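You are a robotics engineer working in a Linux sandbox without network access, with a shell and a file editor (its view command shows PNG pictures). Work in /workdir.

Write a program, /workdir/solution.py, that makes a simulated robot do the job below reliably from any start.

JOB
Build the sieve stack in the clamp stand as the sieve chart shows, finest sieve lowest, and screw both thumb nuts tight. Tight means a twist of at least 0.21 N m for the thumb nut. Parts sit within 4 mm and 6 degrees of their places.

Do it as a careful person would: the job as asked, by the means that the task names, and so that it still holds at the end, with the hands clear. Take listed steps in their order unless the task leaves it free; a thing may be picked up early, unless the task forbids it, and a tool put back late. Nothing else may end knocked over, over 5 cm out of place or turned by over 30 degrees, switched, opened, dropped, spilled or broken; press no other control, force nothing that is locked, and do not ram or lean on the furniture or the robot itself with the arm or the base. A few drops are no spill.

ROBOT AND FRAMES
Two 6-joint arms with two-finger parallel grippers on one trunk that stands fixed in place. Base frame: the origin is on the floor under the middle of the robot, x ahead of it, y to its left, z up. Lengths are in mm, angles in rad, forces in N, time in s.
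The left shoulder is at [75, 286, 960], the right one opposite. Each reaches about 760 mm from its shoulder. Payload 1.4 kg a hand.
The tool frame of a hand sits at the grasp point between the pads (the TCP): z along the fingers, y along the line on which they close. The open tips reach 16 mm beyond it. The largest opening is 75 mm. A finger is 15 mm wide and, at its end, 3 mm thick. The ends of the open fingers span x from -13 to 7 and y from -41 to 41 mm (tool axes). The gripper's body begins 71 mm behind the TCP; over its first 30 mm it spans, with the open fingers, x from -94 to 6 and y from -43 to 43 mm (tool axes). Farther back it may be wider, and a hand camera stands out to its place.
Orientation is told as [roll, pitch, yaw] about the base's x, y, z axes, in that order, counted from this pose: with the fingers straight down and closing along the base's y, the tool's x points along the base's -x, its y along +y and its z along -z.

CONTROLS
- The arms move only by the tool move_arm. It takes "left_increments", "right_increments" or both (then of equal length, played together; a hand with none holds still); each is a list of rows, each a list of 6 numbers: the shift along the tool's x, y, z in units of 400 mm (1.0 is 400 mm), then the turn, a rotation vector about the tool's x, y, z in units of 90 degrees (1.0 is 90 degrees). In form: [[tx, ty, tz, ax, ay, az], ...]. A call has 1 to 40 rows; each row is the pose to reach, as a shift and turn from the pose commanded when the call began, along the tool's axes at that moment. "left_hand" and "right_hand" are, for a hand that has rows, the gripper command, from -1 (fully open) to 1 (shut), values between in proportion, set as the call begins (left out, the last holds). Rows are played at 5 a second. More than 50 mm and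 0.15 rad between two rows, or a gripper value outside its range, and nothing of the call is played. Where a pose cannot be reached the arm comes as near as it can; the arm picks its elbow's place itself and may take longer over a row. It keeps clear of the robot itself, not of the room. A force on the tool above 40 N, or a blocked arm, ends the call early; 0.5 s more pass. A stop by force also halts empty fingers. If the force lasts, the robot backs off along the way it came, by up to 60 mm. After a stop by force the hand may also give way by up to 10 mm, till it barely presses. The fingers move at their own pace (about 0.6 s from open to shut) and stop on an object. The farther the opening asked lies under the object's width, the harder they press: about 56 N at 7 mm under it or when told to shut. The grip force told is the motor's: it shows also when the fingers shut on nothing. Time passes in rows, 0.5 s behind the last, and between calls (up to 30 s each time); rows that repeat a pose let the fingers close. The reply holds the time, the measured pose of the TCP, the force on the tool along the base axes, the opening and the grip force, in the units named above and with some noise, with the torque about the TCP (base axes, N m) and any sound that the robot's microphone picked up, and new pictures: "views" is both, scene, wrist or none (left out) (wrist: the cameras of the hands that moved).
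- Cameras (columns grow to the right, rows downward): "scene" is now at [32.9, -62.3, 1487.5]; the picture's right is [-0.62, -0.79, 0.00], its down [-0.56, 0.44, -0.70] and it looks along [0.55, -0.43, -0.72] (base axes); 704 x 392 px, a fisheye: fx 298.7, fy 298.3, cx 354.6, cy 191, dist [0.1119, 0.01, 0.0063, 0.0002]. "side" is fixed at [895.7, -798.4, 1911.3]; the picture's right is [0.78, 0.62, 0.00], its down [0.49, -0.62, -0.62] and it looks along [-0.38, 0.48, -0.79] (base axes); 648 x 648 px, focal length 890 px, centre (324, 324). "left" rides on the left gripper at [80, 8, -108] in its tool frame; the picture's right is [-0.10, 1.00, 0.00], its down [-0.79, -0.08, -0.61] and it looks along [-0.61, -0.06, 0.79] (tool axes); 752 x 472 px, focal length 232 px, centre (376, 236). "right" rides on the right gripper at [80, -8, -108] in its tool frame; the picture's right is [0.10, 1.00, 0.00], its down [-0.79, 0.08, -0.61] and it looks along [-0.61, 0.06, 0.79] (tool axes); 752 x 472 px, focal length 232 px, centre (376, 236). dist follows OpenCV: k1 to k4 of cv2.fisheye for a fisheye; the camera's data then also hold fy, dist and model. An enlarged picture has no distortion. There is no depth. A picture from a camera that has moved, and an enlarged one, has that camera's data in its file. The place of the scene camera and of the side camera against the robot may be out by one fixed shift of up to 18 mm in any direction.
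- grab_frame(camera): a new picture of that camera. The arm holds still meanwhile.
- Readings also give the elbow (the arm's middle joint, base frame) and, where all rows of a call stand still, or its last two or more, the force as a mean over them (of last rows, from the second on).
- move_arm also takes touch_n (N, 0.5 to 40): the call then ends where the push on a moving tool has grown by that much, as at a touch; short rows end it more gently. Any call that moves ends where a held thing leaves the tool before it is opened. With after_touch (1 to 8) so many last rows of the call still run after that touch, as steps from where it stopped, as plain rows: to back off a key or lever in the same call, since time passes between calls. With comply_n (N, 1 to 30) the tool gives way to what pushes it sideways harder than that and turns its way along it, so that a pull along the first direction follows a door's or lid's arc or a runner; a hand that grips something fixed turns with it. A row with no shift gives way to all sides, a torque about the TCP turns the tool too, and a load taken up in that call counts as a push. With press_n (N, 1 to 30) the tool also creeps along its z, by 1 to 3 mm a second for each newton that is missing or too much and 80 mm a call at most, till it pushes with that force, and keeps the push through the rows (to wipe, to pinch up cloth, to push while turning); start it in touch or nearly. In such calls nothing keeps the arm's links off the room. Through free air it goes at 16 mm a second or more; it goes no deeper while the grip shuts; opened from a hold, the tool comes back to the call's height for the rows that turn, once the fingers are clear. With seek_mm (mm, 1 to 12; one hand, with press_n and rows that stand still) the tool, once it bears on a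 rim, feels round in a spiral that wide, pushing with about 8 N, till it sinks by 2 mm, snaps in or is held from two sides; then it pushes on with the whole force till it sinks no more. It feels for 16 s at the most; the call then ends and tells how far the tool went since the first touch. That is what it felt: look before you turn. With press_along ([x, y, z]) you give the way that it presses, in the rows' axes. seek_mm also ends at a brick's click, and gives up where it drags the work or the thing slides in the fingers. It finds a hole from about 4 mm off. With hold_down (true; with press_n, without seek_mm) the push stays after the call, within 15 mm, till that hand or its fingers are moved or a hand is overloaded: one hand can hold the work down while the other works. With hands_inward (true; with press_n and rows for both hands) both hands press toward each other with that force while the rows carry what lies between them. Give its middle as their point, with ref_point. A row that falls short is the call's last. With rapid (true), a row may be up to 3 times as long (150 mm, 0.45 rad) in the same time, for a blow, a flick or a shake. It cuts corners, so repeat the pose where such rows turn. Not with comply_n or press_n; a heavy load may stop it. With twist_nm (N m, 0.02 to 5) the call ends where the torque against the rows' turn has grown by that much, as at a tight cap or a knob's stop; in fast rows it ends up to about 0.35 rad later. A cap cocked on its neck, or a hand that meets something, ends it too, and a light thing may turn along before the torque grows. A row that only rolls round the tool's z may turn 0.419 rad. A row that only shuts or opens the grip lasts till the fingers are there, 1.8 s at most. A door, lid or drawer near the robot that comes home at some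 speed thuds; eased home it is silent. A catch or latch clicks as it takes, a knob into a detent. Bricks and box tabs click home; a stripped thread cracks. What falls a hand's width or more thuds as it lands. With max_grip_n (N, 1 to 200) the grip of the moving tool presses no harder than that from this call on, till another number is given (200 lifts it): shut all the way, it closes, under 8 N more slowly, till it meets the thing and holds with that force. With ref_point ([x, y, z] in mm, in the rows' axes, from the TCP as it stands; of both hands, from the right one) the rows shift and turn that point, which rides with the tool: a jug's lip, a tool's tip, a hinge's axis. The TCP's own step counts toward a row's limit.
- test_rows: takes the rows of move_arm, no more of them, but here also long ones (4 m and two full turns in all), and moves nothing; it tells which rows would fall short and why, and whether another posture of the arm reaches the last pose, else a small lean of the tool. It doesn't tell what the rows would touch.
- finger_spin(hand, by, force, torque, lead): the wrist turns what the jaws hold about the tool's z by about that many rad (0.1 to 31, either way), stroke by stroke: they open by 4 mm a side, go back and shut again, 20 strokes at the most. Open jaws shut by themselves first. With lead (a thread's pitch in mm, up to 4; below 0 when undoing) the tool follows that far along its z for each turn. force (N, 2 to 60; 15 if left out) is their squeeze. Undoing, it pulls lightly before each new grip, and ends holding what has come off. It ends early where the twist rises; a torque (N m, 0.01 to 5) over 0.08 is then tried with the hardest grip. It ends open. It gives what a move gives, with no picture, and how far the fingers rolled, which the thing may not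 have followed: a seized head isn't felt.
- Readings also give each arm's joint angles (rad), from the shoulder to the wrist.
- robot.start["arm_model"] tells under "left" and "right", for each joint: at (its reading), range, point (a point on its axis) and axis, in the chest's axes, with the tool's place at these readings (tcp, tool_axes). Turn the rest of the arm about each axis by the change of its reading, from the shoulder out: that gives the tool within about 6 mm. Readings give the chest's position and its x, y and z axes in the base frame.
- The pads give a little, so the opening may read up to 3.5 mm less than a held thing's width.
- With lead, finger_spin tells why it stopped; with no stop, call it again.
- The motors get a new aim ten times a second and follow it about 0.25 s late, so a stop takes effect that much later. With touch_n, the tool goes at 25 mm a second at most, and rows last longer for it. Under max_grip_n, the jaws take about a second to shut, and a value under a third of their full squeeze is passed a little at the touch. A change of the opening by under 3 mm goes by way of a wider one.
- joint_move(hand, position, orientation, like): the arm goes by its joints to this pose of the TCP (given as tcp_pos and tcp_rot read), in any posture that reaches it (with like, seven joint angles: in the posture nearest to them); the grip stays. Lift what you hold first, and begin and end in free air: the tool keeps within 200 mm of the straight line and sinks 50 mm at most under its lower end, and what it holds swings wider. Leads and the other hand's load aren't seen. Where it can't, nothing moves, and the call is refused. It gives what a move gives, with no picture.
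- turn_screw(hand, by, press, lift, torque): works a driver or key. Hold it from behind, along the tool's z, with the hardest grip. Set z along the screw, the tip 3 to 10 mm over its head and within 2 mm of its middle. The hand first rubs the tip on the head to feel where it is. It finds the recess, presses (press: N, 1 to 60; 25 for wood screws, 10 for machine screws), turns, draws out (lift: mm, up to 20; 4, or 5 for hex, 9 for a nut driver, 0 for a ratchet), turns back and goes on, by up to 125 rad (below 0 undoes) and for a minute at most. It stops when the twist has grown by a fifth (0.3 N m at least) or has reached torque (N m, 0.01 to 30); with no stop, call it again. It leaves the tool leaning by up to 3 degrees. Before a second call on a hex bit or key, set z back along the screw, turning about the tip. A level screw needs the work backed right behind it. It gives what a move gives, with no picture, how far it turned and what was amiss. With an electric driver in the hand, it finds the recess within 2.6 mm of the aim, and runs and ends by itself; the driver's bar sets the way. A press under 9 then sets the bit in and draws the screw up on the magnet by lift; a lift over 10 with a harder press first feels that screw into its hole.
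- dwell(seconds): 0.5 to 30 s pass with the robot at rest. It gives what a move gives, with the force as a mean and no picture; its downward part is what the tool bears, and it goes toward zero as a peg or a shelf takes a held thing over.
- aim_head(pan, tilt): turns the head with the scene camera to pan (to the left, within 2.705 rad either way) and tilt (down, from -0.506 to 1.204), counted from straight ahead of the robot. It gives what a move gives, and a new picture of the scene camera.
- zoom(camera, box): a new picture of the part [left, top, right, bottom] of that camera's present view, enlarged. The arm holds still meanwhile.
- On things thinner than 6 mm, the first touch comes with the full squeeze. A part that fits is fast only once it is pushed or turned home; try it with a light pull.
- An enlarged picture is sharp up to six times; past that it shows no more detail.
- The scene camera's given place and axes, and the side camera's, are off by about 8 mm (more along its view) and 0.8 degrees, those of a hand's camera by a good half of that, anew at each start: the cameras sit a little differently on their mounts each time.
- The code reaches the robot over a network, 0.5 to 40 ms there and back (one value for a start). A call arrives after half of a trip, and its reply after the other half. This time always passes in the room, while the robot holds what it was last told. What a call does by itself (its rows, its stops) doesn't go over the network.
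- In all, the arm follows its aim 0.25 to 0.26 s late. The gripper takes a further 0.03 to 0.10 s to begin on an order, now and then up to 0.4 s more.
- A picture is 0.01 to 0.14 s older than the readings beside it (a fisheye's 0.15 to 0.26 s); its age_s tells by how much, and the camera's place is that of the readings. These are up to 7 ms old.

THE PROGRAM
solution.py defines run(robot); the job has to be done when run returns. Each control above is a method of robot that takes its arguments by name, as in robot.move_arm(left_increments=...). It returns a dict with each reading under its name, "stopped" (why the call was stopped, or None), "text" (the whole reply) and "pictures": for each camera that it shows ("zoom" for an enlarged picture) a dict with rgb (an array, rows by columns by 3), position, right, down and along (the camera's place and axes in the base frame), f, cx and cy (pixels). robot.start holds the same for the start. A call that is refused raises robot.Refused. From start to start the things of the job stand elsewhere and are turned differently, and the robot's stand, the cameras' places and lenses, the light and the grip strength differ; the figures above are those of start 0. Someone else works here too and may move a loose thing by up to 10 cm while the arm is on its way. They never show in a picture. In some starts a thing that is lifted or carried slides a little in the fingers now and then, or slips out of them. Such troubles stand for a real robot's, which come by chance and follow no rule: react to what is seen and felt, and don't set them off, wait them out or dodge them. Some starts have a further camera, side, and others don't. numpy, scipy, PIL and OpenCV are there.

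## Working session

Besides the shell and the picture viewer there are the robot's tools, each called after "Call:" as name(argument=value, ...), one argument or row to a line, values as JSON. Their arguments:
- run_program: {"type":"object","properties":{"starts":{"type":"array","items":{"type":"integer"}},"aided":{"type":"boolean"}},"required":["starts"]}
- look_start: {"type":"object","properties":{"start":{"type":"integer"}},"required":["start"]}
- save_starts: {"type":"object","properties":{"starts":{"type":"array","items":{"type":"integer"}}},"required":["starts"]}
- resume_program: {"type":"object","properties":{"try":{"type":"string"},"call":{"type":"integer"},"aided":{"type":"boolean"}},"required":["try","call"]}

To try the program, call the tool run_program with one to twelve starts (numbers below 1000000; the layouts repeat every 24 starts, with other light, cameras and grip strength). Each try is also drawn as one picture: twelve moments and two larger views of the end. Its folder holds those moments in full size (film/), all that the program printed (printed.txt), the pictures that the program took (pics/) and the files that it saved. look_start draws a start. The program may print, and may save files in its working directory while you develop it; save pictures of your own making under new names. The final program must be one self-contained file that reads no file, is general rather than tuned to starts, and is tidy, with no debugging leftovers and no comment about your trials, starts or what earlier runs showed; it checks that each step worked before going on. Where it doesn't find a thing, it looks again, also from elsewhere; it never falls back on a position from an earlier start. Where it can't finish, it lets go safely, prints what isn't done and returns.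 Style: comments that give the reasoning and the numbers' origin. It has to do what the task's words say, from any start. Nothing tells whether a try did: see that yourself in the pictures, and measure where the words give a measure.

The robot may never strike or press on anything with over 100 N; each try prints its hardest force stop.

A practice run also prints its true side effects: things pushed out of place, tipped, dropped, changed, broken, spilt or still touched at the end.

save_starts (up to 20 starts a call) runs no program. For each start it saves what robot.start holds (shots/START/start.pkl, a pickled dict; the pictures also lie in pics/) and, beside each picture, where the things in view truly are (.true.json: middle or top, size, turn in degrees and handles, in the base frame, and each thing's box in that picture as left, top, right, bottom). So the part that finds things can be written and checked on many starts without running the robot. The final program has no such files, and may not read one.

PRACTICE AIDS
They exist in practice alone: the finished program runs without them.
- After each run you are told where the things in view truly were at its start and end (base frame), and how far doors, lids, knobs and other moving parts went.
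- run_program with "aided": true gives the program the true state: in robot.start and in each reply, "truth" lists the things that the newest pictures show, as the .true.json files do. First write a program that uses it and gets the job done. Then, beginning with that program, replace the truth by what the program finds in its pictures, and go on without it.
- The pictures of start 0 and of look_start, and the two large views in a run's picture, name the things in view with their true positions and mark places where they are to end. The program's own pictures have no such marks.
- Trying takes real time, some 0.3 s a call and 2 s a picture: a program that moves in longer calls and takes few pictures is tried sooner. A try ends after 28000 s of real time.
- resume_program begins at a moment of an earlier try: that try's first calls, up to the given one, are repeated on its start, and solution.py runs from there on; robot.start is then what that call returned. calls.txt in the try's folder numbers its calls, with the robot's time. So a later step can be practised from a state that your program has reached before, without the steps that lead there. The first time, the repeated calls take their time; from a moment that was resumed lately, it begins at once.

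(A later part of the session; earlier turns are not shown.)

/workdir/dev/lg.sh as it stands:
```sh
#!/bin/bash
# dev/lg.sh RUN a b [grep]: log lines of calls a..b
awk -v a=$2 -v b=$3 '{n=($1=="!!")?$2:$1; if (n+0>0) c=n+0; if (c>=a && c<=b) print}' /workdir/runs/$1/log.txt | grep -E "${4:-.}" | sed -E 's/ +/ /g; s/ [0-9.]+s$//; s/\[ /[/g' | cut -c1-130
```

```bash
cd /workdir; cat dev/harness.py | cut -c1-200; cat dev/ed.py
```

```text
# ---- development harness (never part of the final program) ----
import pickle, io, traceback, time, os
from PIL import Image
np.set_printoptions(precision=1, suppress=True, linewidth=200, legacy='1.25')
G = globals()
_print = print; _log = open('log.txt', 'w')
def print(*a, **k):
    t = str(a[0])
    if t.startswith('Could not'): a = (SPY.n, *a)
    _print(*a, file=_log, flush=True)
    if not t.startswith(('  ', '==')) and ' PICK ' not in t: _print(*a)
SHN = {id(G[k]): k for k in ('SIEVE','LID','BAR','SLEEVE','NUT','STAND','FINGERTIPS')}
class Spy:
    def __init__(s, robot, n=0):
        s.r = robot; s.n = n; s.start = robot.start; s.Refused = robot.Refused; s.truth = robot.start.get('truth'); s.t = 0; s.last = {}; s.cost = {}
    def __getattr__(s, name):
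        def call(**k):
            s.n += 1; t0 = time.time(); r = getattr(s.r, name)(**k); s.cost.setdefault(name, []).append(time.time() - t0)
            if r.get('truth') and r.get('pictures'): s.truth = r['truth']
            s.t = r.get('t', s.t)
            if 'left_tcp_pos' in r: s.last = r
            odd = [x for x in r if 'reach' in x or 'sound' in x or 'heard' in x]
            if r.get('stopped') or odd: print(f'  !! {s.n}', r.get('stopped'), [(x[:40], str(r[x])[:80]) for x in odd])
            return r
        return call
SPY = None; T0 = time.time()
def _draw(view, shape, pose, others, im=None, col=(0,255,255)):
    im = np.ascontiguousarray(view.rgb.astype(np.uint8)).copy() if im is None else im
    P, T, _ = shape.edges(pose, view.eye, others); px, _ = view.outline(pose, P, T)
    for u, v in px[view.shows(px)]: cv2.circle(im, (int(round(u)), int(round(v))), 1, col, -1)
    return im
class _P(pickle.Pickler):
    def persistent_id(s, o):
        if o is SPY: return 'SPY'
        if id(o) in SHN: return SHN[id(o)]
        if isinstance(o, type) and G.get(o.__name__) is o and o.__module__ == Job.__module__: return o.__name__
    def reducer_override(s, o):
        if not isinstance(o, type) and type(o).__module__ == Job.__module__: return (object.__new__, (type(o),), {k: v for k, v in o.__dict__.items() if k not in ('smooth', 'maps')})
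        return NotImplemented
class _U(pickle.Unpickler):
    def persistent_load(s, k): return G[k]
def dump(o, f):
    with open(f, 'wb') as h: _P(h).dump(o)
def load(f): return _U(open(f, 'rb')).load()
_locate = locate; _last = [None, None]; FITS = []
def locate(v, shape, guess, reach, tilt, yaw=0.0, others=()):
    t0 = time.time(); fit = _locate(v, shape, guess, reach, tilt, yaw, others)
    nm = SHN.get(id(shape), 'ASM'); extra = ''; drawn = shape
    at = np.zeros(3) if nm not in ('ASM', 'STAND') else Z * np.clip(v.eye[2] - 50 - guess[0][2], 0, 240)
    if nm == 'ASM' and fit.slides is not None:
        drawn = Shape(shape.bodies, shape.step, (), shape.places + fit.slides); extra = f'top {(guess[1] @ drawn.places[min(len(drawn.places) - 1, 11)])[:2]}'
    print(f'  {SPY.n} {nm} r{reach:g} s{fit.support:.2f} d', fit.pose[0] + fit.pose[1] @ at - guess[0] - guess[1] @ at, 'a', turn_vector(fit.pose[1] @ guess[1].T) / DEG, extra, f'{time.time()-t0:.1f}s
    im = _draw(v, drawn, fit.pose, others, _last[1] if _last[0] == SPY.n else None, (255,0,255) if _last[0] == SPY.n else (0,255,255)); _last[:] = SPY.n, im
    Image.fromarray(im[::-1, ::-1]).save(f'f{SPY.n:04d}.jpg', quality=80)
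    FITS.append(dict(n=SPY.n, sum=int(v.rgb.astype(np.int64).sum()), cam=(v.eye, v.axes, v.f, v.centre), shape=_desc(shape), guess=guess, reach=reach, tilt=tilt, yaw=yaw, others=[(_desc(s), p) for s, 
    return fit
def _desc(s):
    if id(s) in SHN: return SHN[id(s)]
    if type(s.bodies[0]) is Hull:
        P = s.bodies[1].planes; return ('GRIPPER', 2 * P[np.argmin(P[:, 1]), 3])
    return ('ASM', [(next(k for k in SHN.values() if G[k].bodies[0] is b), at.copy()) for b, at in zip(s.bodies[4:], s.places[4:])])
def tr(names, near):
    C = [t for t in SPY.truth or [] if any(n in t['name'] for n in names)]
    return min(C, key=lambda t: norm(np.array(t['centre']) - near)) if C else None
def wrap_method(cls, name, before=None, after=None):
    f = getattr(cls, name, None)
    if f is None: return
    def g(s, *a, **k):
        if before: before(s, *a, **k)
        r = f(s, *a, **k)
        if after: after(s, r, *a, **k)
        return r
    setattr(cls, name, g)
def _fit_after(job, miss, arm, seat, *a):
    p = compose(arm.pose, arm.hold); nm = arm.held.name.split()[-1]
    t = tr(['test sieve' if nm == 'sieve' else nm], p[0]); s = tr(['clamp stand'], p[0]); extra = ''
    if t and s:
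        T = np.array(t['centre'], float) - t['size'][2] / 2 * Z - np.array([*s['centre'][:2], 775]); extra = f"true {T - (seat[0] - job.stand.pose[0])} tilt {t.get('tilt')} yaw {t['yaw']} stand {s['ce
    print(f'  {SPY.n} miss', miss, f'lean {lean(p[1])/DEG:.1f} gap {arm.gap}', extra)
wrap_method(Job, 'sight_fit', after=_fit_after)
wrap_method(Job, 'pick', before=lambda j, c, p: print(f'{SPY.n} t={SPY.t:.0f} PICK {p.name}', p.pose[0], f'{c.arm.name} tilt {c.tilt/DEG:.0f} yaw {c.pick_yaw/DEG:.0f}/{c.place_yaw/DEG:.0f} ease {c.eas
            after=lambda j, r, c, p: print(f'  held gap {c.arm.gap} hold', c.arm.hold[0], 'offset', c.arm.offset, 'skew', turn_vector(c.arm.skew) / DEG))
wrap_method(Job, 'survey', after=lambda j, r, *a, **k: print(f'  {SPY.n}', "survey", len(j.loose), 'of', len(j.to_fit), 'bench', round(j.bench, 1), j.stand.pose[0]))
wrap_method(Arm, 'lower', after=lambda a, r, goal, *x, **k: print(f'  {SPY.n} lowered', a.pose[0] - goal[0], 'cmd', a.aim[0] - a.reading[0]))
MOVES = []
wrap_method(Arm, 'play', after=lambda a, r, aims, *x, **k: MOVES.append((SPY.n, a.name, a.aim, a.reading, a.gap, SPY.last[a.name + '_force'], SPY.last[a.name + '_wrist_torque'], (len(aims), SPY.last[a
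def checkpoint(job):
    dump(job, f'state{SPY.n:04d}.pkl'); print(f'== checkpoint {SPY.n} t {SPY.t:.0f} wall {time.time() - T0:.0f}')
def tru(p):
    t = tr(['nut'], p); s = tr(['clamp stand'], p)
    return f"nut {t and (t['centre'], t['yaw'])} st {s and (s['centre'][:2], s['yaw'], s.get('tilt'))}".replace('.0', '')
wrap_method(Swing, 'swing_back', after=lambda s, h: print(f'  {SPY.n} h {h:.2f}', s.lack(s.yaws[0]), tru(s.place()[0])))
wrap_method(Swing, 'rehearse', after=lambda s, h: print(f'  {SPY.n} rehearsed', s.arm.name, s.yaws / DEG, s.friction))
wrap_method(Swing, 'firm_stroke', before=lambda s: setattr(s, 'm0', len(MOVES)), after=lambda s, r: print(f'  {SPY.n} firm', r, ' '.join(f'{100 * (m[6][2] - np.mean(s.friction)):.0f}' for m in MOVES[s
def run(robot):
    global SPY
    SPY = Spy(robot, RESUME[1] if RESUME else 0)
    try:
        main(load(f'/workdir/runs/{RESUME[0]}/state{RESUME[1]:04d}.pkl') if RESUME else None)
    except Exception: print(traceback.format_exc()[-900:])
    dump(FITS, 'fits.pkl'); dump(MOVES, 'moves.pkl'); print('calls', SPY.n, 't', SPY.t, 'wall', round(time.time() - T0), {k: (len(v), round(sum(v))) for k, v in SPY.cost.items()})
def sub(f, a, b, n=1):
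    f='/workdir/'+(f if '/' in f else f'src/{f}.py'); s=open(f).read(); assert s.count(a)>=1, (f,a); assert n==0 or s.count(a)==n, (f,a,s.count(a)); open(f,'w').write(s.replace(a,b))
def cut(f,a,b,new):
    f='/workdir/'+(f if '/' in f else f'src/{f}.py'); s=open(f).read(); i=s.index(a); j=s.index(b,i) if b else len(s); open(f,'w').write(s[:i]+new+s[j:])
```

```bash
cd /workdir && ls runs | tail -30; cat dev/tq.py dev/hs.py; for r in runs/040_*; do echo $r; grep -E "tight at|Could" $r/printed.txt | cut -c1-120; done
```

```text
031_start54
032_start0
033_start0
034_start50
034_start53
035_start53
036_start52
036_start55
037_start61
037_start84
038_start108
038_start85
039_start127
039_start132
039_start134
039_start135
039_start138
039_start142
040_start144
040_start145
040_start146
040_start147
040_start148
040_start152
040_start153
040_start154
040_start156
040_start160
040_start163
040_start166
exec(open('/workdir/dev/refit.py').read().split("if __name__")[0])
np.set_printoptions(precision=0,suppress=True,legacy='1.25')
M=_U(open(rdir(sys.argv[1])+'/moves.pkl','rb')).load()
for n,name,aim,rd,gap,F,T,(k,g) in M:
    if int(sys.argv[2])<=n<=int(sys.argv[3]): print(n,f'yaw {heading(rd[1])/DEG:.0f} lag {(heading(rd[1])-heading(aim[1]))/DEG:.1f} gap {gap}','p',(rd[0]).round().astype(int),'F',np.round(F).astype(int),'T',np.round(100*np.array(T)).astype(int))
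# stand motion per stroke in an aided run
import re,sys,numpy as np
for run in sys.argv[1:]:
    out=run+':'; last=None
    for l in open(f'/workdir/runs/{run}/log.txt'):
        if 'rehearsed' in l:
            m=re.search(r'(\d+) rehearsed (\w+) \[\s*(\S+).* (\S+)\s*\] \[',l); out+=f'\n {m[1]} {m[2][0]} {float(m[3]):.0f}..{float(m[4]):.0f}:'
        m=re.search(r'(\d+) h (\S+) .*st \(\[(-?\d+), (-?\d+)\], (-?\d+)',l)
        if m:
            p=np.array([int(m[i]) for i in (3,4,5)])
            d=p-last if last is not None else 0*p; last=p
            out+=' .' if not d.any() else ' %d,%d,%d'%tuple(d)
        if ' firm ' in l: out+=' F'
        if 'Could not' in l and last is not None: out+=' X'
    print(out)
runs/040_start144
671 Could not screw the left nut tight: the right hand's camera does not find the stand.
A nut is tight at 0.51 N m.
A nut is tight at 0.62 N m.
runs/040_start145
505 Could not fit the nut: the nut stops 7 mm from its seat.
953 Could not screw the left nut tight: the left hand's camera does not find the stand.
A nut is tight at 0.60 N m.
A nut is tight at 0.65 N m.
runs/040_start146
A nut is tight at 0.54 N m.
904 Could not screw the right nut tight: the right hand's camera does not find the stand.
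A nut is tight at 0.61 N m.
runs/040_start147
85 Could not fit the 0.25 mm sieve: the 0.25 mm sieve is not where it was seen before.
883 Could not screw the left nut tight: the left hand's camera does not find the stand.
A nut is tight at 0.55 N m.
A nut is tight at 0.64 N m.
runs/040_start148
622 Could not run the right nut down: the fingers do not come to rest around the nut.
A nut is tight at 0.45 N m.
A nut is tight at 0.49 N m.
runs/040_start152
879 Could not screw the left nut tight: the left hand's camera does not find the stand.
A nut is tight at 0.58 N m.
A nut is tight at 0.46 N m.
runs/040_start153
751 Could not screw the left nut tight: the nut is not to be seen on its rod.
A nut is tight at 0.57 N m.
A nut is tight at 0.50 N m.
runs/040_start154
A nut is tight at 0.37 N m.
952 Could not screw the right nut tight: the nut is not to be seen on its rod.
A nut is tight at 0.29 N m.
runs/040_start156
169 Could not fit the 0.25 mm sieve: the 0.25 mm sieve stops 7 mm from its seat.
489 Could not fit the bar: the bar does not sit on its seat.
522 Could not fit the bar: the bar is not to be seen.
555 Could not fit the bar: the bar is not to be seen.
588 Could not fit the bar: the bar is not to be seen.
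617 Could not fit the bar: the left arm has no free way.
649 Could not fit the bar: the bar is not to be seen.
682 Could not fit the bar: the bar is not to be seen.
715 Could not fit the bar: the bar is not to be seen.
runs/040_start160
367 Could not fit the sleeve: the sleeve is not where it was seen before.
A nut is tight at 0.70 N m.
A nut is tight at 0.50 N m.
runs/040_start163
A nut is tight at 0.27 N m.
A nut is tight at 0.43 N m.
runs/040_start166
380 Could not fit the bar: the left hand's camera does not find the stand.
A nut is tight at 0.53 N m.
974 Could not screw the right nut tight: the right arm falls short.
1004 Could not screw the right nut tight: the right arm falls short.
1034 Could not screw the right nut tight: the right arm falls short.
1064 Could not screw the right nut tight: the right arm falls short.
A nut is tight at 0.74 N m.
```

```bash
cd /workdir && python3 dev/hs.py 040_start{144,145,146,147,148,152,153,154,160,163,166}; for r in runs/040_*; do echo $r; grep -E " firm " $r/log.txt | cut -c1-150; done
```

```text
040_start144:
 523 r 72..-55: . . . . . . . . . . . . . 0,-1,0 . . .
 628 r 67..-40: . -1,1,-1 . -3,2,-3 . -2,1,-2 -3,2,-3 X
 711 l 5..-87: -3,4,-4 . . . . . . . . . . . . . . . F 1,1,0 F 0,0,1 F . F 1,0,0 F -1,0,0 F
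 949 r 78..-54: -2,1,-3 F 1,-2,-2 F
040_start145:
 620 r 77..-50: . 1,-1,1 . . 3,-1,3 . . . . . . . . . . . .
 728 l 12..-100: . . 2,1,1 1,1,2 1,0,0 1,1,1 . 0,0,1 0,1,0 . 1,0,0 0,0,1 . 1,1,1 . 2,1,1 0,1,1 1,0,1 0,1,0 . F 1,1,2 F 1,1,1 F 1,1,0 F . F . F X
 992 l 13..-104: -74,13,-71 . F
 1046 l 6..-116: -2,2,-3 F . F -1,0,0 F
040_start146:
 497 r 78..-44: . . . . . . . . . . . . . . . . .
 603 l 13..-89: . . . . . . . . . . . . . . . 0,0,-1 . . . . 1,0,0 . F . F 0,1,0 F . F . F . F
 872 r 81..-46: 0,0,-1 F X
 943 r 78..-49: 4,-3,-7 F . F
040_start147:
 536 r 92..-30: . . . 1,0,1 2,-1,2 3,-2,2 . . . . . . . . . .
 641 l 37..-90: 6,3,-5 4,3,-2 3,1,-3 2,1,2 1,0,-1 1,1,0 1,0,0 . 2,1,-1 1,1,-1 1,0,0 1,1,-2 1,1,0 1,0,-1 . 2,0,-1 0,1,0 . F 1,0,0 F 2,1,-1 F -1,2,-2 F -3,5,-8 F X
 922 l 25..-87: -12,22,-21 . F
 974 l 29..-98: -1,0,-1 F . F . F . F
040_start148:
 547 r 82..-40: . 1,-1,-1 4,-3,3 4,-3,4 0,0,-1 1,0,0 . 3,-3,3 . 4,-4,3 X
 661 r 72..-40: 0,-1,0 4,-2,3 . . . . . . .
 731 l 27..-90: 1,1,0 . . 0,0,-1 0,0,1 . . . . . . . . . 0,0,-1 . . . F 1,1,1 F . F 0,1,0 F 1,0,0 F
 951 r 77..-40: -3,-2,-3 F 1,0,0 F . F
040_start152:
 544 r 83..-49: . . . . . . . . . 0,-1,0 . . . 2,-1,2 . . .
 652 l 13..-94: . 1,0,0 . . 0,1,0 . . . 1,0,0 . . . . 0,1,0 . 1,0,0 . . . . . F 1,1,1 F . F 1,0,1 F . F . X
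 920 l 14..-98: -57,-3,-48 . F
 973 l 4..-108: . F . F
040_start153:
 569 r 72..-50: . . . . . . . . . . . . . . . . .
 674 r 66..-36: . . . . . -1,0,-1 -1,1,0 0,0,-1 -2,1,-2 -1,1,-1 -1,0,0 -1,2,-2 -2,2,-3 -2,1,-2 X
 791 l 13..-89: -2,2,-2 . . . . . 0,0,-1 0,1,0 . F 0,0,1 F 0,0,-1 F . F . F . F
 989 r 77..-50: -1,0,-1 F 1,-1,0 F . F
040_start154:
 553 r 81..-36: . . . . . . . . . . . . . . . . . .
 664 l 31..-86: . 0,0,-1 1,0,0 . . . . . . . 1,0,-1 . 0,1,0 . . . . . F 1,0,-1 F . F . F . F . F
 905 r 80..-37: -10,-3,-9 F 1,-2,-2 F X
 991 r 71..-36: 6,-6,-7 F
040_start160:
 561 r 82..-50: . 2,-1,2 . 4,-2,4 . . . . . . 0,0,-1 . . . . .
 666 l 17..-95: . . . 1,0,0 . . . . . 0,1,0 . . 1,0,0 . . . . . . F 1,0,0 F 0,1,0 F 2,1,0 F 2,2,2 F 1,0,0 F
 922 r 82..-50: 0,-1,0 F 0,0,-1 F . F . F
040_start163:
 495 r 71..-56: . . . . . . . . . . . . . . . . .
 602 l 11..-101: . 1,0,0 . . . 0,0,1 . . . . . 0,1,0 1,0,0 1,1,1 . . . . . F 1,0,1 F 1,1,1 F . F 0,0,-1 F
 828 r 74..-58: -5,-3,-4 F . F
040_start166:
 570 r 76..-51: . . . . . . . . . . . . . . . . .
 677 r 66..-36: . . . . . . . . . . . . . . . . . . . . . F . F 0,0,-1 F -1,0,0 F . F 0,1,0 F -1,0,-1 F -2,2,-3 F X X X X
 1104 r 76..-51: -5,4,-6 F . F 0,-1,-1 F
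runs/040_start144
  804 firm False -2 1 6 2 4 3 1 3 4 3 0 0 5 0 5 -1 0 3 -2 Fz 11.0
  825 firm False 1 2 4 5 5 3 4 4 1 1 2 0 1 1 4 1 3 0 -2 Fz 10.6
  846 firm False 4 2 3 3 0 2 2 6 6 5 6 5 3 10 1 4 3 4 -6 Fz 14.5
  867 firm False -4 0 4 2 1 6 9 5 6 5 7 5 8 5 8 8 6 6 1 Fz 11.5
  888 firm False 2 10 6 9 11 14 14 12 10 9 11 17 14 12 16 13 10 12 0 Fz 10.5
  907 firm True 4 11 15 16 18 20 17 18 20 17 20 20 17 21 51 46 1 Fz 12.5
  975 firm False 5 1 9 11 12 12 9 12 16 9 13 13 19 17 17 16 15 15 17 17 19 16 12 -4 Fz 11.8
  998 firm True -6 4 16 19 15 13 17 22 17 20 16 21 21 16 16 21 21 20 62 46 -1 Fz 12.8
runs/040_start145
  841 firm False 1 3 4 1 1 4 2 5 1 5 1 1 -0 -1 1 2 3 1 -1 Fz 12.7
  862 firm False -2 -1 4 4 1 2 3 6 4 2 1 2 1 2 -3 -1 1 4 -3 Fz 12.0
  883 firm False -4 5 1 4 4 3 4 1 5 3 1 1 -0 -0 3 1 5 2 1 Fz 12.8
  904 firm False 2 1 9 10 7 9 8 10 7 9 4 5 8 8 9 5 6 -1 -2 Fz 11.2
  925 firm False 7 9 11 11 14 14 13 18 14 17 16 11 19 20 10 17 15 10 -1 Fz 13.5
  947 firm False -2 -0 16 17 10 27 25 26 24 19 20 19 24 23 23 21 24 12 -5 Fz 10.9
  1004 firm True 8 22 25 31 60 56 -0 Fz 10.6
  1067 firm False 1 4 13 10 13 12 13 11 9 10 7 11 10 13 10 9 11 10 2 Fz 11.9
  1089 firm False 5 4 17 15 17 19 15 18 20 16 18 14 17 13 10 12 32 37 -0 Fz 11.5
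  1097 firm True 3 -0 20 65 50 4 Fz 9.2
runs/040_start146
  726 firm False -0 -2 5 2 -0 -2 1 -1 2 -0 -1 3 1 -0 1 2 3 -0 -5 Fz 13.2
  747 firm False -1 4 1 2 -0 1 -0 2 -2 -2 2 -1 2 -1 2 -3 1 2 -5 Fz 11.0
  768 firm False 1 1 4 -0 -0 1 -1 1 6 3 4 2 1 7 -2 3 3 2 -6 Fz 11.6
  789 firm False -0 1 5 1 3 6 6 5 3 5 2 13 5 6 8 10 5 6 -4 Fz 10.2
  810 firm False -2 -2 11 9 6 8 10 5 6 11 8 12 11 11 10 18 12 -7 -1 Fz 14.0
  831 firm True 2 2 15 13 8 13 15 19 16 19 25 38 12 33 54 52 3 Fz 12.1
  898 firm False 0 3 7 10 -3 0 13 9 11 9 15 13 13 12 8 9 8 9 11 14 6 11 1 -1 Fz 4.4
  970 firm False -3 5 15 16 17 19 21 16 19 12 12 15 15 18 16 17 19 16 16 15 20 38 26 -3 Fz 12.8
  979 firm True -5 6 31 61 51 3 Fz 10.7
runs/040_start147
  768 firm False 2 2 -1 5 6 3 3 2 5 5 -1 6 4 2 6 8 7 6 7 -1 6 0 0 Fz 10.7
  793 firm False 4 2 3 7 4 4 -1 4 3 5 6 11 10 5 4 7 9 6 3 7 -3 4 1 Fz 10.5
  820 firm False 2 -2 7 5 5 3 0 4 2 4 3 6 4 7 6 9 6 10 6 9 5 3 -4 Fz 11.3
  847 firm False -1 -3 5 6 7 10 9 6 7 10 9 11 10 11 9 12 9 13 12 10 12 0 -2 Fz 13.3
  877 firm False 2 -5 9 13 8 8 7 8 10 13 19 11 21 19 21 22 18 22 20 18 17 14 -2 Fz 12.7
  932 firm True 2 5 21 55 53 3 Fz 11.2
  998 firm False -7 3 9 10 11 13 12 13 12 11 14 10 14 14 11 6 12 17 7 10 -3 2 Fz 10.5
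  1022 firm False -2 -6 14 14 13 19 16 14 10 13 16 16 13 13 18 19 13 16 15 15 -5 -3 Fz 10.3
  1047 firm False -2 -6 15 15 18 19 23 15 19 24 18 20 18 16 21 20 22 26 22 42 2 -3 Fz 11.2
  1054 firm True 5 5 64 32 -2 Fz 10.3
runs/040_start148
  834 firm False 2 3 5 5 5 6 5 1 7 3 5 4 4 6 6 5 5 -0 -0 Fz 12.8
  855 firm False 1 2 2 1 1 6 5 3 4 4 2 4 7 2 7 8 6 -0 -1 Fz 12.7
  876 firm False 6 -1 5 2 2 3 8 5 8 7 10 8 10 12 11 11 12 7 1 Fz 13.1
  897 firm False 6 9 5 13 6 10 13 13 13 14 17 14 17 21 19 17 19 11 -2 Fz 11.9
  910 firm True 5 5 14 14 13 21 20 21 45 41 -4 Fz 11.5
  974 firm False 7 -10 7 -0 8 4 4 7 7 6 10 7 12 10 11 9 11 8 -4 Fz 10.6
  995 firm False -0 6 8 11 12 5 14 12 14 11 18 16 18 15 20 26 14 14 -6 Fz 8.7
  1009 firm True -4 -3 12 18 22 19 19 18 23 49 46 -1 Fz 10.5
runs/040_start152
  770 firm False -2 -1 -1 0 2 2 4 4 2 6 2 2 4 5 4 4 5 2 -2 Fz 9.7
  791 firm False -1 -6 2 2 2 2 4 0 4 2 4 5 4 8 4 5 4 4 2 Fz 12.3
  812 firm False 2 2 2 2 5 -1 4 2 6 4 5 4 4 4 5 6 8 4 -1 Fz 12.0
  833 firm False -1 4 4 4 8 6 14 8 12 6 12 10 12 14 11 11 12 8 2 Fz 11.6
  854 firm False -11 -2 10 12 11 12 12 16 16 12 18 14 16 18 16 16 18 14 5 Fz 12.4
  930 firm True -6 -2 20 58 58 -0 Fz 10.7
  994 firm False 3 2 3 12 7 5 11 14 13 10 12 10 11 13 11 12 10 9 0 Fz 11.4
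  1015 firm True 5 -2 6 17 14 20 16 15 13 17 18 22 19 23 25 23 46 40 3 Fz 12.3
runs/040_start153
  849 firm False -4 -7 3 2 2 2 -2 -0 3 -1 3 -0 3 1 4 -0 3 -2 -8 Fz 11.0
  870 firm False -0 3 3 2 3 2 3 4 3 2 4 6 2 2 1 1 -0 3 2 Fz 11.2
  891 firm False -1 1 8 3 5 2 2 4 7 4 5 5 2 5 3 9 6 7 -1 Fz 12.8
  912 firm False -4 -3 9 6 7 4 5 7 8 8 9 9 11 6 12 8 8 10 -4 Fz 12.1
  933 firm False 8 -0 9 13 14 14 9 16 15 14 15 13 15 17 13 12 10 13 -5 Fz 11.3
  948 firm True -4 5 4 20 20 17 21 20 21 19 57 49 -2 Fz 13.5
  1014 firm False -7 -2 7 10 13 12 13 14 14 13 9 13 10 7 10 10 13 12 13 7 13 6 1 Fz 10.9
  1039 firm False -7 -2 9 17 18 14 21 20 17 9 19 13 17 17 17 14 16 21 21 17 16 4 -2 Fz 12.5
  1048 firm True -3 8 22 23 50 42 -3 Fz 9.9
runs/040_start154
  767 firm False 1 1 3 2 2 3 5 3 3 -1 5 4 4 -4 3 4 3 3 -6 Fz 12.4
  788 firm False 2 -2 3 3 -1 5 1 3 2 4 3 0 2 1 1 2 5 0 1 Fz 11.3
  809 firm False 0 3 2 0 2 4 4 3 2 0 4 5 1 2 4 0 4 -1 -3 Fz 11.7
  830 firm False 1 -5 0 2 4 7 4 0 6 7 7 9 9 8 5 14 13 1 -7 Fz 11.8
  851 firm False 5 3 10 9 13 15 12 11 13 13 17 13 19 21 13 14 19 6 -3 Fz 12.8
  864 firm True 3 -2 19 21 17 37 36 32 -3 Fz 11.3
  926 firm False 3 11 14 16 16 13 11 14 14 11 13 10 9 14 8 8 4 15 -5 Fz 12.3
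  947 firm False -5 9 11 8 19 -1 18 19 16 14 13 12 16 13 14 12 21 10 -0 Fz 12.0
  1003 firm True 8 8 16 22 2 22 29 16 -5 Fz 11.6
runs/040_start156
runs/040_start160
  778 firm False 2 3 5 3 4 3 -2 2 4 5 0 4 1 1 2 6 6 5 3 Fz 12.0
  799 firm False 2 0 1 2 2 3 6 3 5 4 0 5 3 6 3 4 6 3 -1 Fz 11.5
  820 firm False 4 6 4 2 2 6 2 7 2 2 3 5 2 1 6 7 7 3 1 Fz 14.7
  843 firm False 1 4 4 1 5 5 6 5 6 5 8 8 8 8 7 7 9 6 -3 Fz 11.9
  864 firm False 4 6 8 11 10 9 13 11 15 12 14 15 14 14 15 15 14 8 -2 Fz 14.6
  881 firm True -5 -1 13 9 13 14 16 14 17 11 34 70 55 5 Fz 14.4
  948 firm False 1 -4 9 11 14 14 8 10 12 10 10 3 8 8 13 11 11 8 6 5 14 8 8 -1 Fz 11.4
  974 firm False -12 -7 7 18 7 10 9 8 12 14 15 9 12 9 7 11 11 14 10 14 15 10 9 -5 Fz 12.8
  1001 firm False -0 -6 15 16 11 12 9 11 18 19 19 21 15 14 20 22 15 18 18 23 20 36 29 -4 Fz 14.5
  1009 firm True -0 1 19 50 43 1 Fz 9.5
runs/040_start163
  710 firm False 1 2 5 5 4 5 3 5 1 0 0 3 3 -4 2 3 -11 4 -2 Fz 10.1
  731 firm False -2 -1 2 7 5 3 -1 5 1 3 3 0 2 -1 -1 -2 -10 -5 1 Fz 10.0
  752 firm False 7 4 9 4 4 7 5 5 8 5 7 7 9 5 7 8 5 4 -2 Fz 10.8
  773 firm False 5 10 10 12 12 12 19 15 13 16 14 17 14 15 11 9 -4 5 1 Fz 9.5
  786 firm True 5 10 17 21 23 21 20 27 1 -1 Fz 10.6
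  854 firm False 2 -2 13 8 14 15 15 16 13 14 14 15 16 17 18 14 13 17 13 12 14 11 11 -0 Fz 11.3
  881 firm True -5 10 16 16 16 22 18 12 18 18 17 20 17 20 19 20 23 20 18 14 28 43 49 -5 Fz 10.8
runs/040_start166
  795 firm False -0 -8 3 3 2 1 4 3 3 3 4 6 3 1 2 9 2 -0 -0 Fz 11.0
  816 firm False -5 -6 1 3 6 2 4 3 2 3 3 6 -0 8 7 5 -0 4 -2 Fz 13.2
  837 firm False 3 -1 3 4 5 -0 4 1 3 6 5 4 4 6 4 6 4 4 -1 Fz 12.3
  858 firm False -4 1 3 -0 4 1 2 6 5 4 2 1 3 3 4 6 6 1 1 Fz 12.6
  879 firm False -5 2 6 3 7 4 5 3 3 1 6 10 4 6 6 5 5 3 1 Fz 11.9
  900 firm False 3 3 5 4 11 7 7 10 7 9 10 8 9 9 8 6 10 10 -1 Fz 12.9
  921 firm False -0 7 9 11 14 13 10 16 15 11 16 12 15 12 21 20 14 15 -3 Fz 11.2
  939 firm True -2 -3 11 17 19 19 17 20 19 18 26 42 53 52 -3 Fz 12.9
  1129 firm False -4 1 13 12 15 15 12 15 15 15 15 17 15 16 12 12 14 17 17 9 13 12 -1 Fz 11.5
  1154 firm False -4 8 24 19 17 18 17 21 16 16 13 13 19 18 16 16 18 21 7 18 18 14 -1 Fz 10.6
  1163 firm True -1 -5 33 74 37 1 Fz 9.3
```

```bash
cd /workdir && export OMP_NUM_THREADS=1 OPENBLAS_NUM_THREADS=1; dev/lg.sh 040_start148 530 620 ' h |!!|rehe'; python3 dev/tq.py 040_start148 547 600 | cut -c1-110
```

```text
 547 rehearsed right [82.4 58. 33.6 9.2 -15.2 -39.6] [0.04, 0.04, 0.04, 0.03, 0.04, 0.04]
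 551 h 7.10 [0.9 -0.1 -0.8] nut ([518, -49, 1021], 147) st ([517, 9], -89, 0)
 556 h 6.85 [0. -1. -0.1] nut ([518, -50, 1021], 40) st ([518, 8], -90, 0)
 563 h 6.33 [2. -1.2 -1.1] nut ([525, -53, 1021], -72) st ([522, 5], -87, 0)
 572 h 5.94 [1.7 -0.7 0.5] nut ([533, -56, 1020], 168) st ([526, 2], -83, 0)
 577 h 5.54 [1.2 0.2 -1.5] nut ([533, -56, 1020], 54) st ([526, 2], -84, 0)
 582 h 5.21 [0. -0.2 1.8] nut ([533, -56, 1020], -52) st ([527, 2], -84, 0)
 587 h 4.84 [-0.5 -0.1 0. ] nut ([533, -56, 1019], -161) st ([527, 2], -84, 0)
 594 h 4.40 [0.9 0.2 0.8] nut ([540, -58, 1019], 73) st ([530, -1], -81, 0)
 599 h 4.01 [1.1 0.1 0.2] nut ([540, -58, 1018], -41) st ([530, -1], -81, 0)
 608 h 3.55 [1. 0.4 -3.3] nut ([546, -62, 1018], -156) st ([534, -5], -78, 0)
548 yaw 83 lag 0.6 gap 45.7 p [ 527  -51 1013] F [5 1 0] T [-2  0  4]
550 yaw 83 lag 0.5 gap 45.7 p [ 530  -52 1014] F [ 4 -2  0] T [4 1 1]
552 yaw 82 lag 0.2 gap 27.3 p [ 531  -51 1016] F [ 3 -1  3] T [-5  1  3]
553 yaw -40 lag 0.5 gap 26.9 p [ 530  -58 1017] F [-2 -2  1] T [-2 10  5]
554 yaw -40 lag 0.1 gap 45.9 p [ 530  -59 1016] F [-1 -3 -1] T [2 0 1]
555 yaw 83 lag 0.6 gap 45.9 p [ 530  -52 1013] F [4 0 1] T [1 2 2]
557 yaw 82 lag 0.1 gap 26.8 p [ 531  -52 1014] F [0 0 0] T [ 4 -3  8]
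558 yaw -40 lag -0.0 gap 26.8 p [ 533  -60 1018] F [ 0 -4  0] T [-7 -4  4]
559 yaw -40 lag -0.2 gap 45.7 p [ 530  -61 1018] F [-3 -4  0] T [-3 -2  3]
560 yaw 83 lag 0.5 gap 45.7 p [ 531  -53 1013] F [ 3 -1  0] T [-1  1  3]
562 yaw 83 lag 0.7 gap 45.7 p [ 534  -55 1014] F [3 0 1] T [5 4 5]
564 yaw 82 lag 0.0 gap 27.6 p [ 536  -55 1014] F [-1  0 -1] T [ 7 -4  5]
565 yaw -40 lag 0.2 gap 27.2 p [ 538  -63 1016] F [ 2 -2  1] T [-10  10   6]
566 yaw -40 lag 0.1 gap 46.2 p [ 537  -64 1015] F [1 1 1] T [ 0 -1  0]
567 yaw 82 lag -0.1 gap 46.2 p [ 537  -57 1011] F [2 0 1] T [-5  3 -3]
569 yaw 83 lag 0.8 gap 46.2 p [ 541  -58 1014] F [4 0 1] T [4 3 1]
571 yaw 83 lag 0.7 gap 46.2 p [ 543  -58 1012] F [4 1 0] T [-1  3  0]
573 yaw 82 lag -0.0 gap 27.5 p [ 545  -58 1013] F [-2  1 -1] T [  5 -11   4]
574 yaw -40 lag 0.4 gap 26.8 p [ 545  -65 1015] F [2 4 1] T [-8 13  5]
575 yaw -40 lag 0.1 gap 45.8 p [ 545  -66 1017] F [-3 -4 -1] T [-4 -1 -1]
576 yaw 83 lag 0.7 gap 45.8 p [ 544  -59 1014] F [4 0 1] T [ 2  4 -1]
578 yaw 82 lag -0.0 gap 27.3 p [ 546  -59 1015] F [ 1 -2  2] T [-4  4  0]
579 yaw -40 lag 0.2 gap 26.7 p [ 545  -65 1016] F [-2  3  2] T [0 0 1]
580 yaw -40 lag -0.1 gap 46.0 p [ 546  -66 1017] F [-2 -3 -1] T [-1 -6 -3]
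581 yaw 83 lag 0.8 gap 46.0 p [ 545  -58 1011] F [ 1 -1 -1] T [-2  0  7]
583 yaw 82 lag 0.3 gap 26.6 p [ 545  -58 1013] F [3 0 0] T [ 0 -2  3]
584 yaw -39 lag 0.9 gap 26.6 p [ 545  -65 1016] F [1 2 2] T [-3 15  5]
585 yaw -40 lag 0.4 gap 45.4 p [ 544  -66 1011] F [2 2 1] T [4 4 6]
586 yaw 83 lag 0.7 gap 45.4 p [ 546  -58 1012] F [ 1 -1 -1] T [0 0 5]
588 yaw 82 lag 0.2 gap 27.4 p [ 546  -58 1014] F [ 3 -1  2] T [0 8 2]
589 yaw -40 lag 0.1 gap 27.1 p [ 547  -65 1015] F [ 0 -4  1] T [-6 -8  1]
590 yaw -40 lag 0.3 gap 45.9 p [ 546  -66 1014] F [1 3 1] T [3 0 4]
591 yaw 83 lag 0.4 gap 45.9 p [ 545  -59 1012] F [ 1  0 -1] T [1 3 2]
593 yaw 83 lag 0.5 gap 45.9 p [ 551  -61 1011] F [ 1  0 -1] T [0 5 5]
595 yaw 82 lag 0.3 gap 27.0 p [ 552  -60 1015] F [-1 -1  1] T [ 2 -6  6]
596 yaw -40 lag 0.2 gap 26.8 p [ 552  -67 1017] F [-3 -4  0] T [-7  4  3]
597 yaw -40 lag 0.2 gap 45.7 p [ 551  -69 1012] F [2 5 1] T [-3  2 -1]
598 yaw 83 lag 0.9 gap 45.7 p [ 551  -61 1011] F [ 0 -2  0] T [-1  8  5]
600 yaw 83 lag 0.5 gap 27.2 p [ 552  -61 1012] F [ 4 -1  1] T [-3  4  5]
```

```bash
cd /workdir && dev/lg.sh 040_start156 465 490 'miss|lowered|!!'; python3 dev/st.py 040 | tail -22 | cut -c1-200; cat dev/tswing.py | head -30
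```

```text
 466 lowered [0.6 0.1 37.9] cmd [1. 0.1 -1.5]
 467 miss [1.4 -0.1 43.8] lean 1.9 gap 23.4 true [1. -1.3 43. ] tilt 2 yaw 90.0 stand [615.0, 10.0] -90.0 0
 469 miss [1.1 -3.6 47. ] lean 0.7 gap 23.4 true [1. -4.7 46. ] tilt 1 yaw 90.0 stand [615.0, 10.0] -90.0 0
 472 miss [2.8 -1.8 44.1] lean 0.3 gap 23.4 true [2. -3.7 43. ] tilt 1 yaw 89.0 stand [615.0, 10.0] -90.0 0
 476 miss [0.6 0.8 46.6] lean 0.6 gap 23.4 true [1. -0.7 45. ] tilt 0 yaw 90.0 stand [615.0, 10.0] -90.0 0
 484 lowered [0.4 -0.2 13.7] cmd [0.4 0.7 -3.1]
 485 miss [0.5 0.5 18.6] lean 2.2 gap 23.4 true [0. -0.7 18. ] tilt 2 yaw 90.0 stand [615.0, 10.0] -90.0 0
pan     picks 12 lowers 12 looks 47 bias [ 0.7 -0.2 -0.2] [0.5 0.4 0.3] drift [1.  0.1] [0.9 0.6]
0.125   picks 12 lowers 16 looks 62 bias [ 0.7 -0.3 -0.5] [0.5 0.3 0.4] drift [1.  0.1] [0.6 0.8]
0.25    picks 14 lowers 21 looks 82 bias [ 0.8 -0.3 -0.6] [ 1.2  0.6 13.3] drift [1.1 0.8] [1.8 1.2]
0.5     picks 12 lowers 15 looks 56 bias [ 0.7 -0.1 -0.5] [0.5 0.5 9. ] drift [0. 0.] [0.7 0.7]
1       picks 12 lowers 13 looks 50 bias [ 0.8 -0.2 -0.4] [ 0.7  0.5 10.6] drift [0. 0.] [0.7 0.4]
2       picks 12 lowers 13 looks 49 bias [ 0.9 -0.2 -0.8] [0.4 0.4 9. ] drift [0. 0.] [0.8 0.6]
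4       picks 12 lowers 13 looks 51 bias [ 1.  -0.3 -0.7] [ 0.6  0.5 10.1] drift [0.3 0.3] [0.8 0.6]
lid     picks 12 lowers 14 looks 51 bias [ 0.8 -0.3 -0.7] [0.4 0.3 0.4] drift [ 0.9 -0.2] [1.4 1.3]
bar     picks 13 lowers 12 looks 44 bias [-0.9 -0.2  0.3] [0.5 0.5 2.4] drift [0.2 0. ] [0.7 0.5]
barL    picks 12 lowers 14 looks 66 bias [-0.5 -0.1 -0.8] [0.7 0.3 0.8] drift [0. 0.] [0.9 0.9]
sleeve  picks 23 lowers 22 looks 80 bias [ 0.  -0.2 -0.7] [1.4 0.4 0.6] drift [ 0.9 -0.2] [1.4 1.1]
nut     picks 23 lowers 28 looks 104 bias [ 1.  -0.2 -0.6] [1.  0.5 0.4] drift [0. 0.] [1.1 0.6]
exec(open('/workdir/dev/v.py').read())
class R: start=pickle.load(open('shots/0/start.pkl','rb'))
arms=[Arm(R,'left'),Arm(R,'right')]
for S in [(465,-90),(465,10),(465,60),(515,-140),(515,-90),(515,10),(565,-140),(565,-90),(565,10),(565,60),(615,10)]:
    stand=Part('stand',STAND,standing(np.array([*S,775.]),np.pi/2))
    for n,at in SEATS: stand.shape=stand.shape.joined(SHAPES[n],at)
    for n,at in SEATS[-2:]:
        P=compose(stand.pose,(at-7*Z,LEVEL))[0]; posts=posts_of([stand]); posts=posts[norm(posts[:,:2]-P[:2])>5]
        out=[]
        for arm,tilt in itertools.product(arms,np.arange(36,91,6)*DEG):
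            yaws=np.arange(150,-151,-5)*DEG
            g=lambda y,b=0:(P+(17-.1*tilt/DEG)*Z-(3+b)*ahead(y),hand_axes(y,tilt))
            poses=[g(y) for y in yaws]
            good=(arm.clearances(poses,46,posts,775)>9)&np.array([arm.reach([p])>12 for p in poses])
            runs=[[y for _,y in r] for ok,r in itertools.groupby(zip(good,yaws),lambda g:g[0]) if ok]
            if runs:
                r=max(runs,key=len); ent=[y for y in r if arm.reach([g(y,75)])>5]
                out.append((len(r),f"{arm.name[0]}{tilt/DEG:.0f}:{r[0]/DEG:.0f}..{r[-1]/DEG:.0f}={5*len(r)-5}({len(ent)})"))
        print(S,'RL'[int(at[0]>0)],' '.join(o for _,o in sorted(out,reverse=True)[:7]))
```

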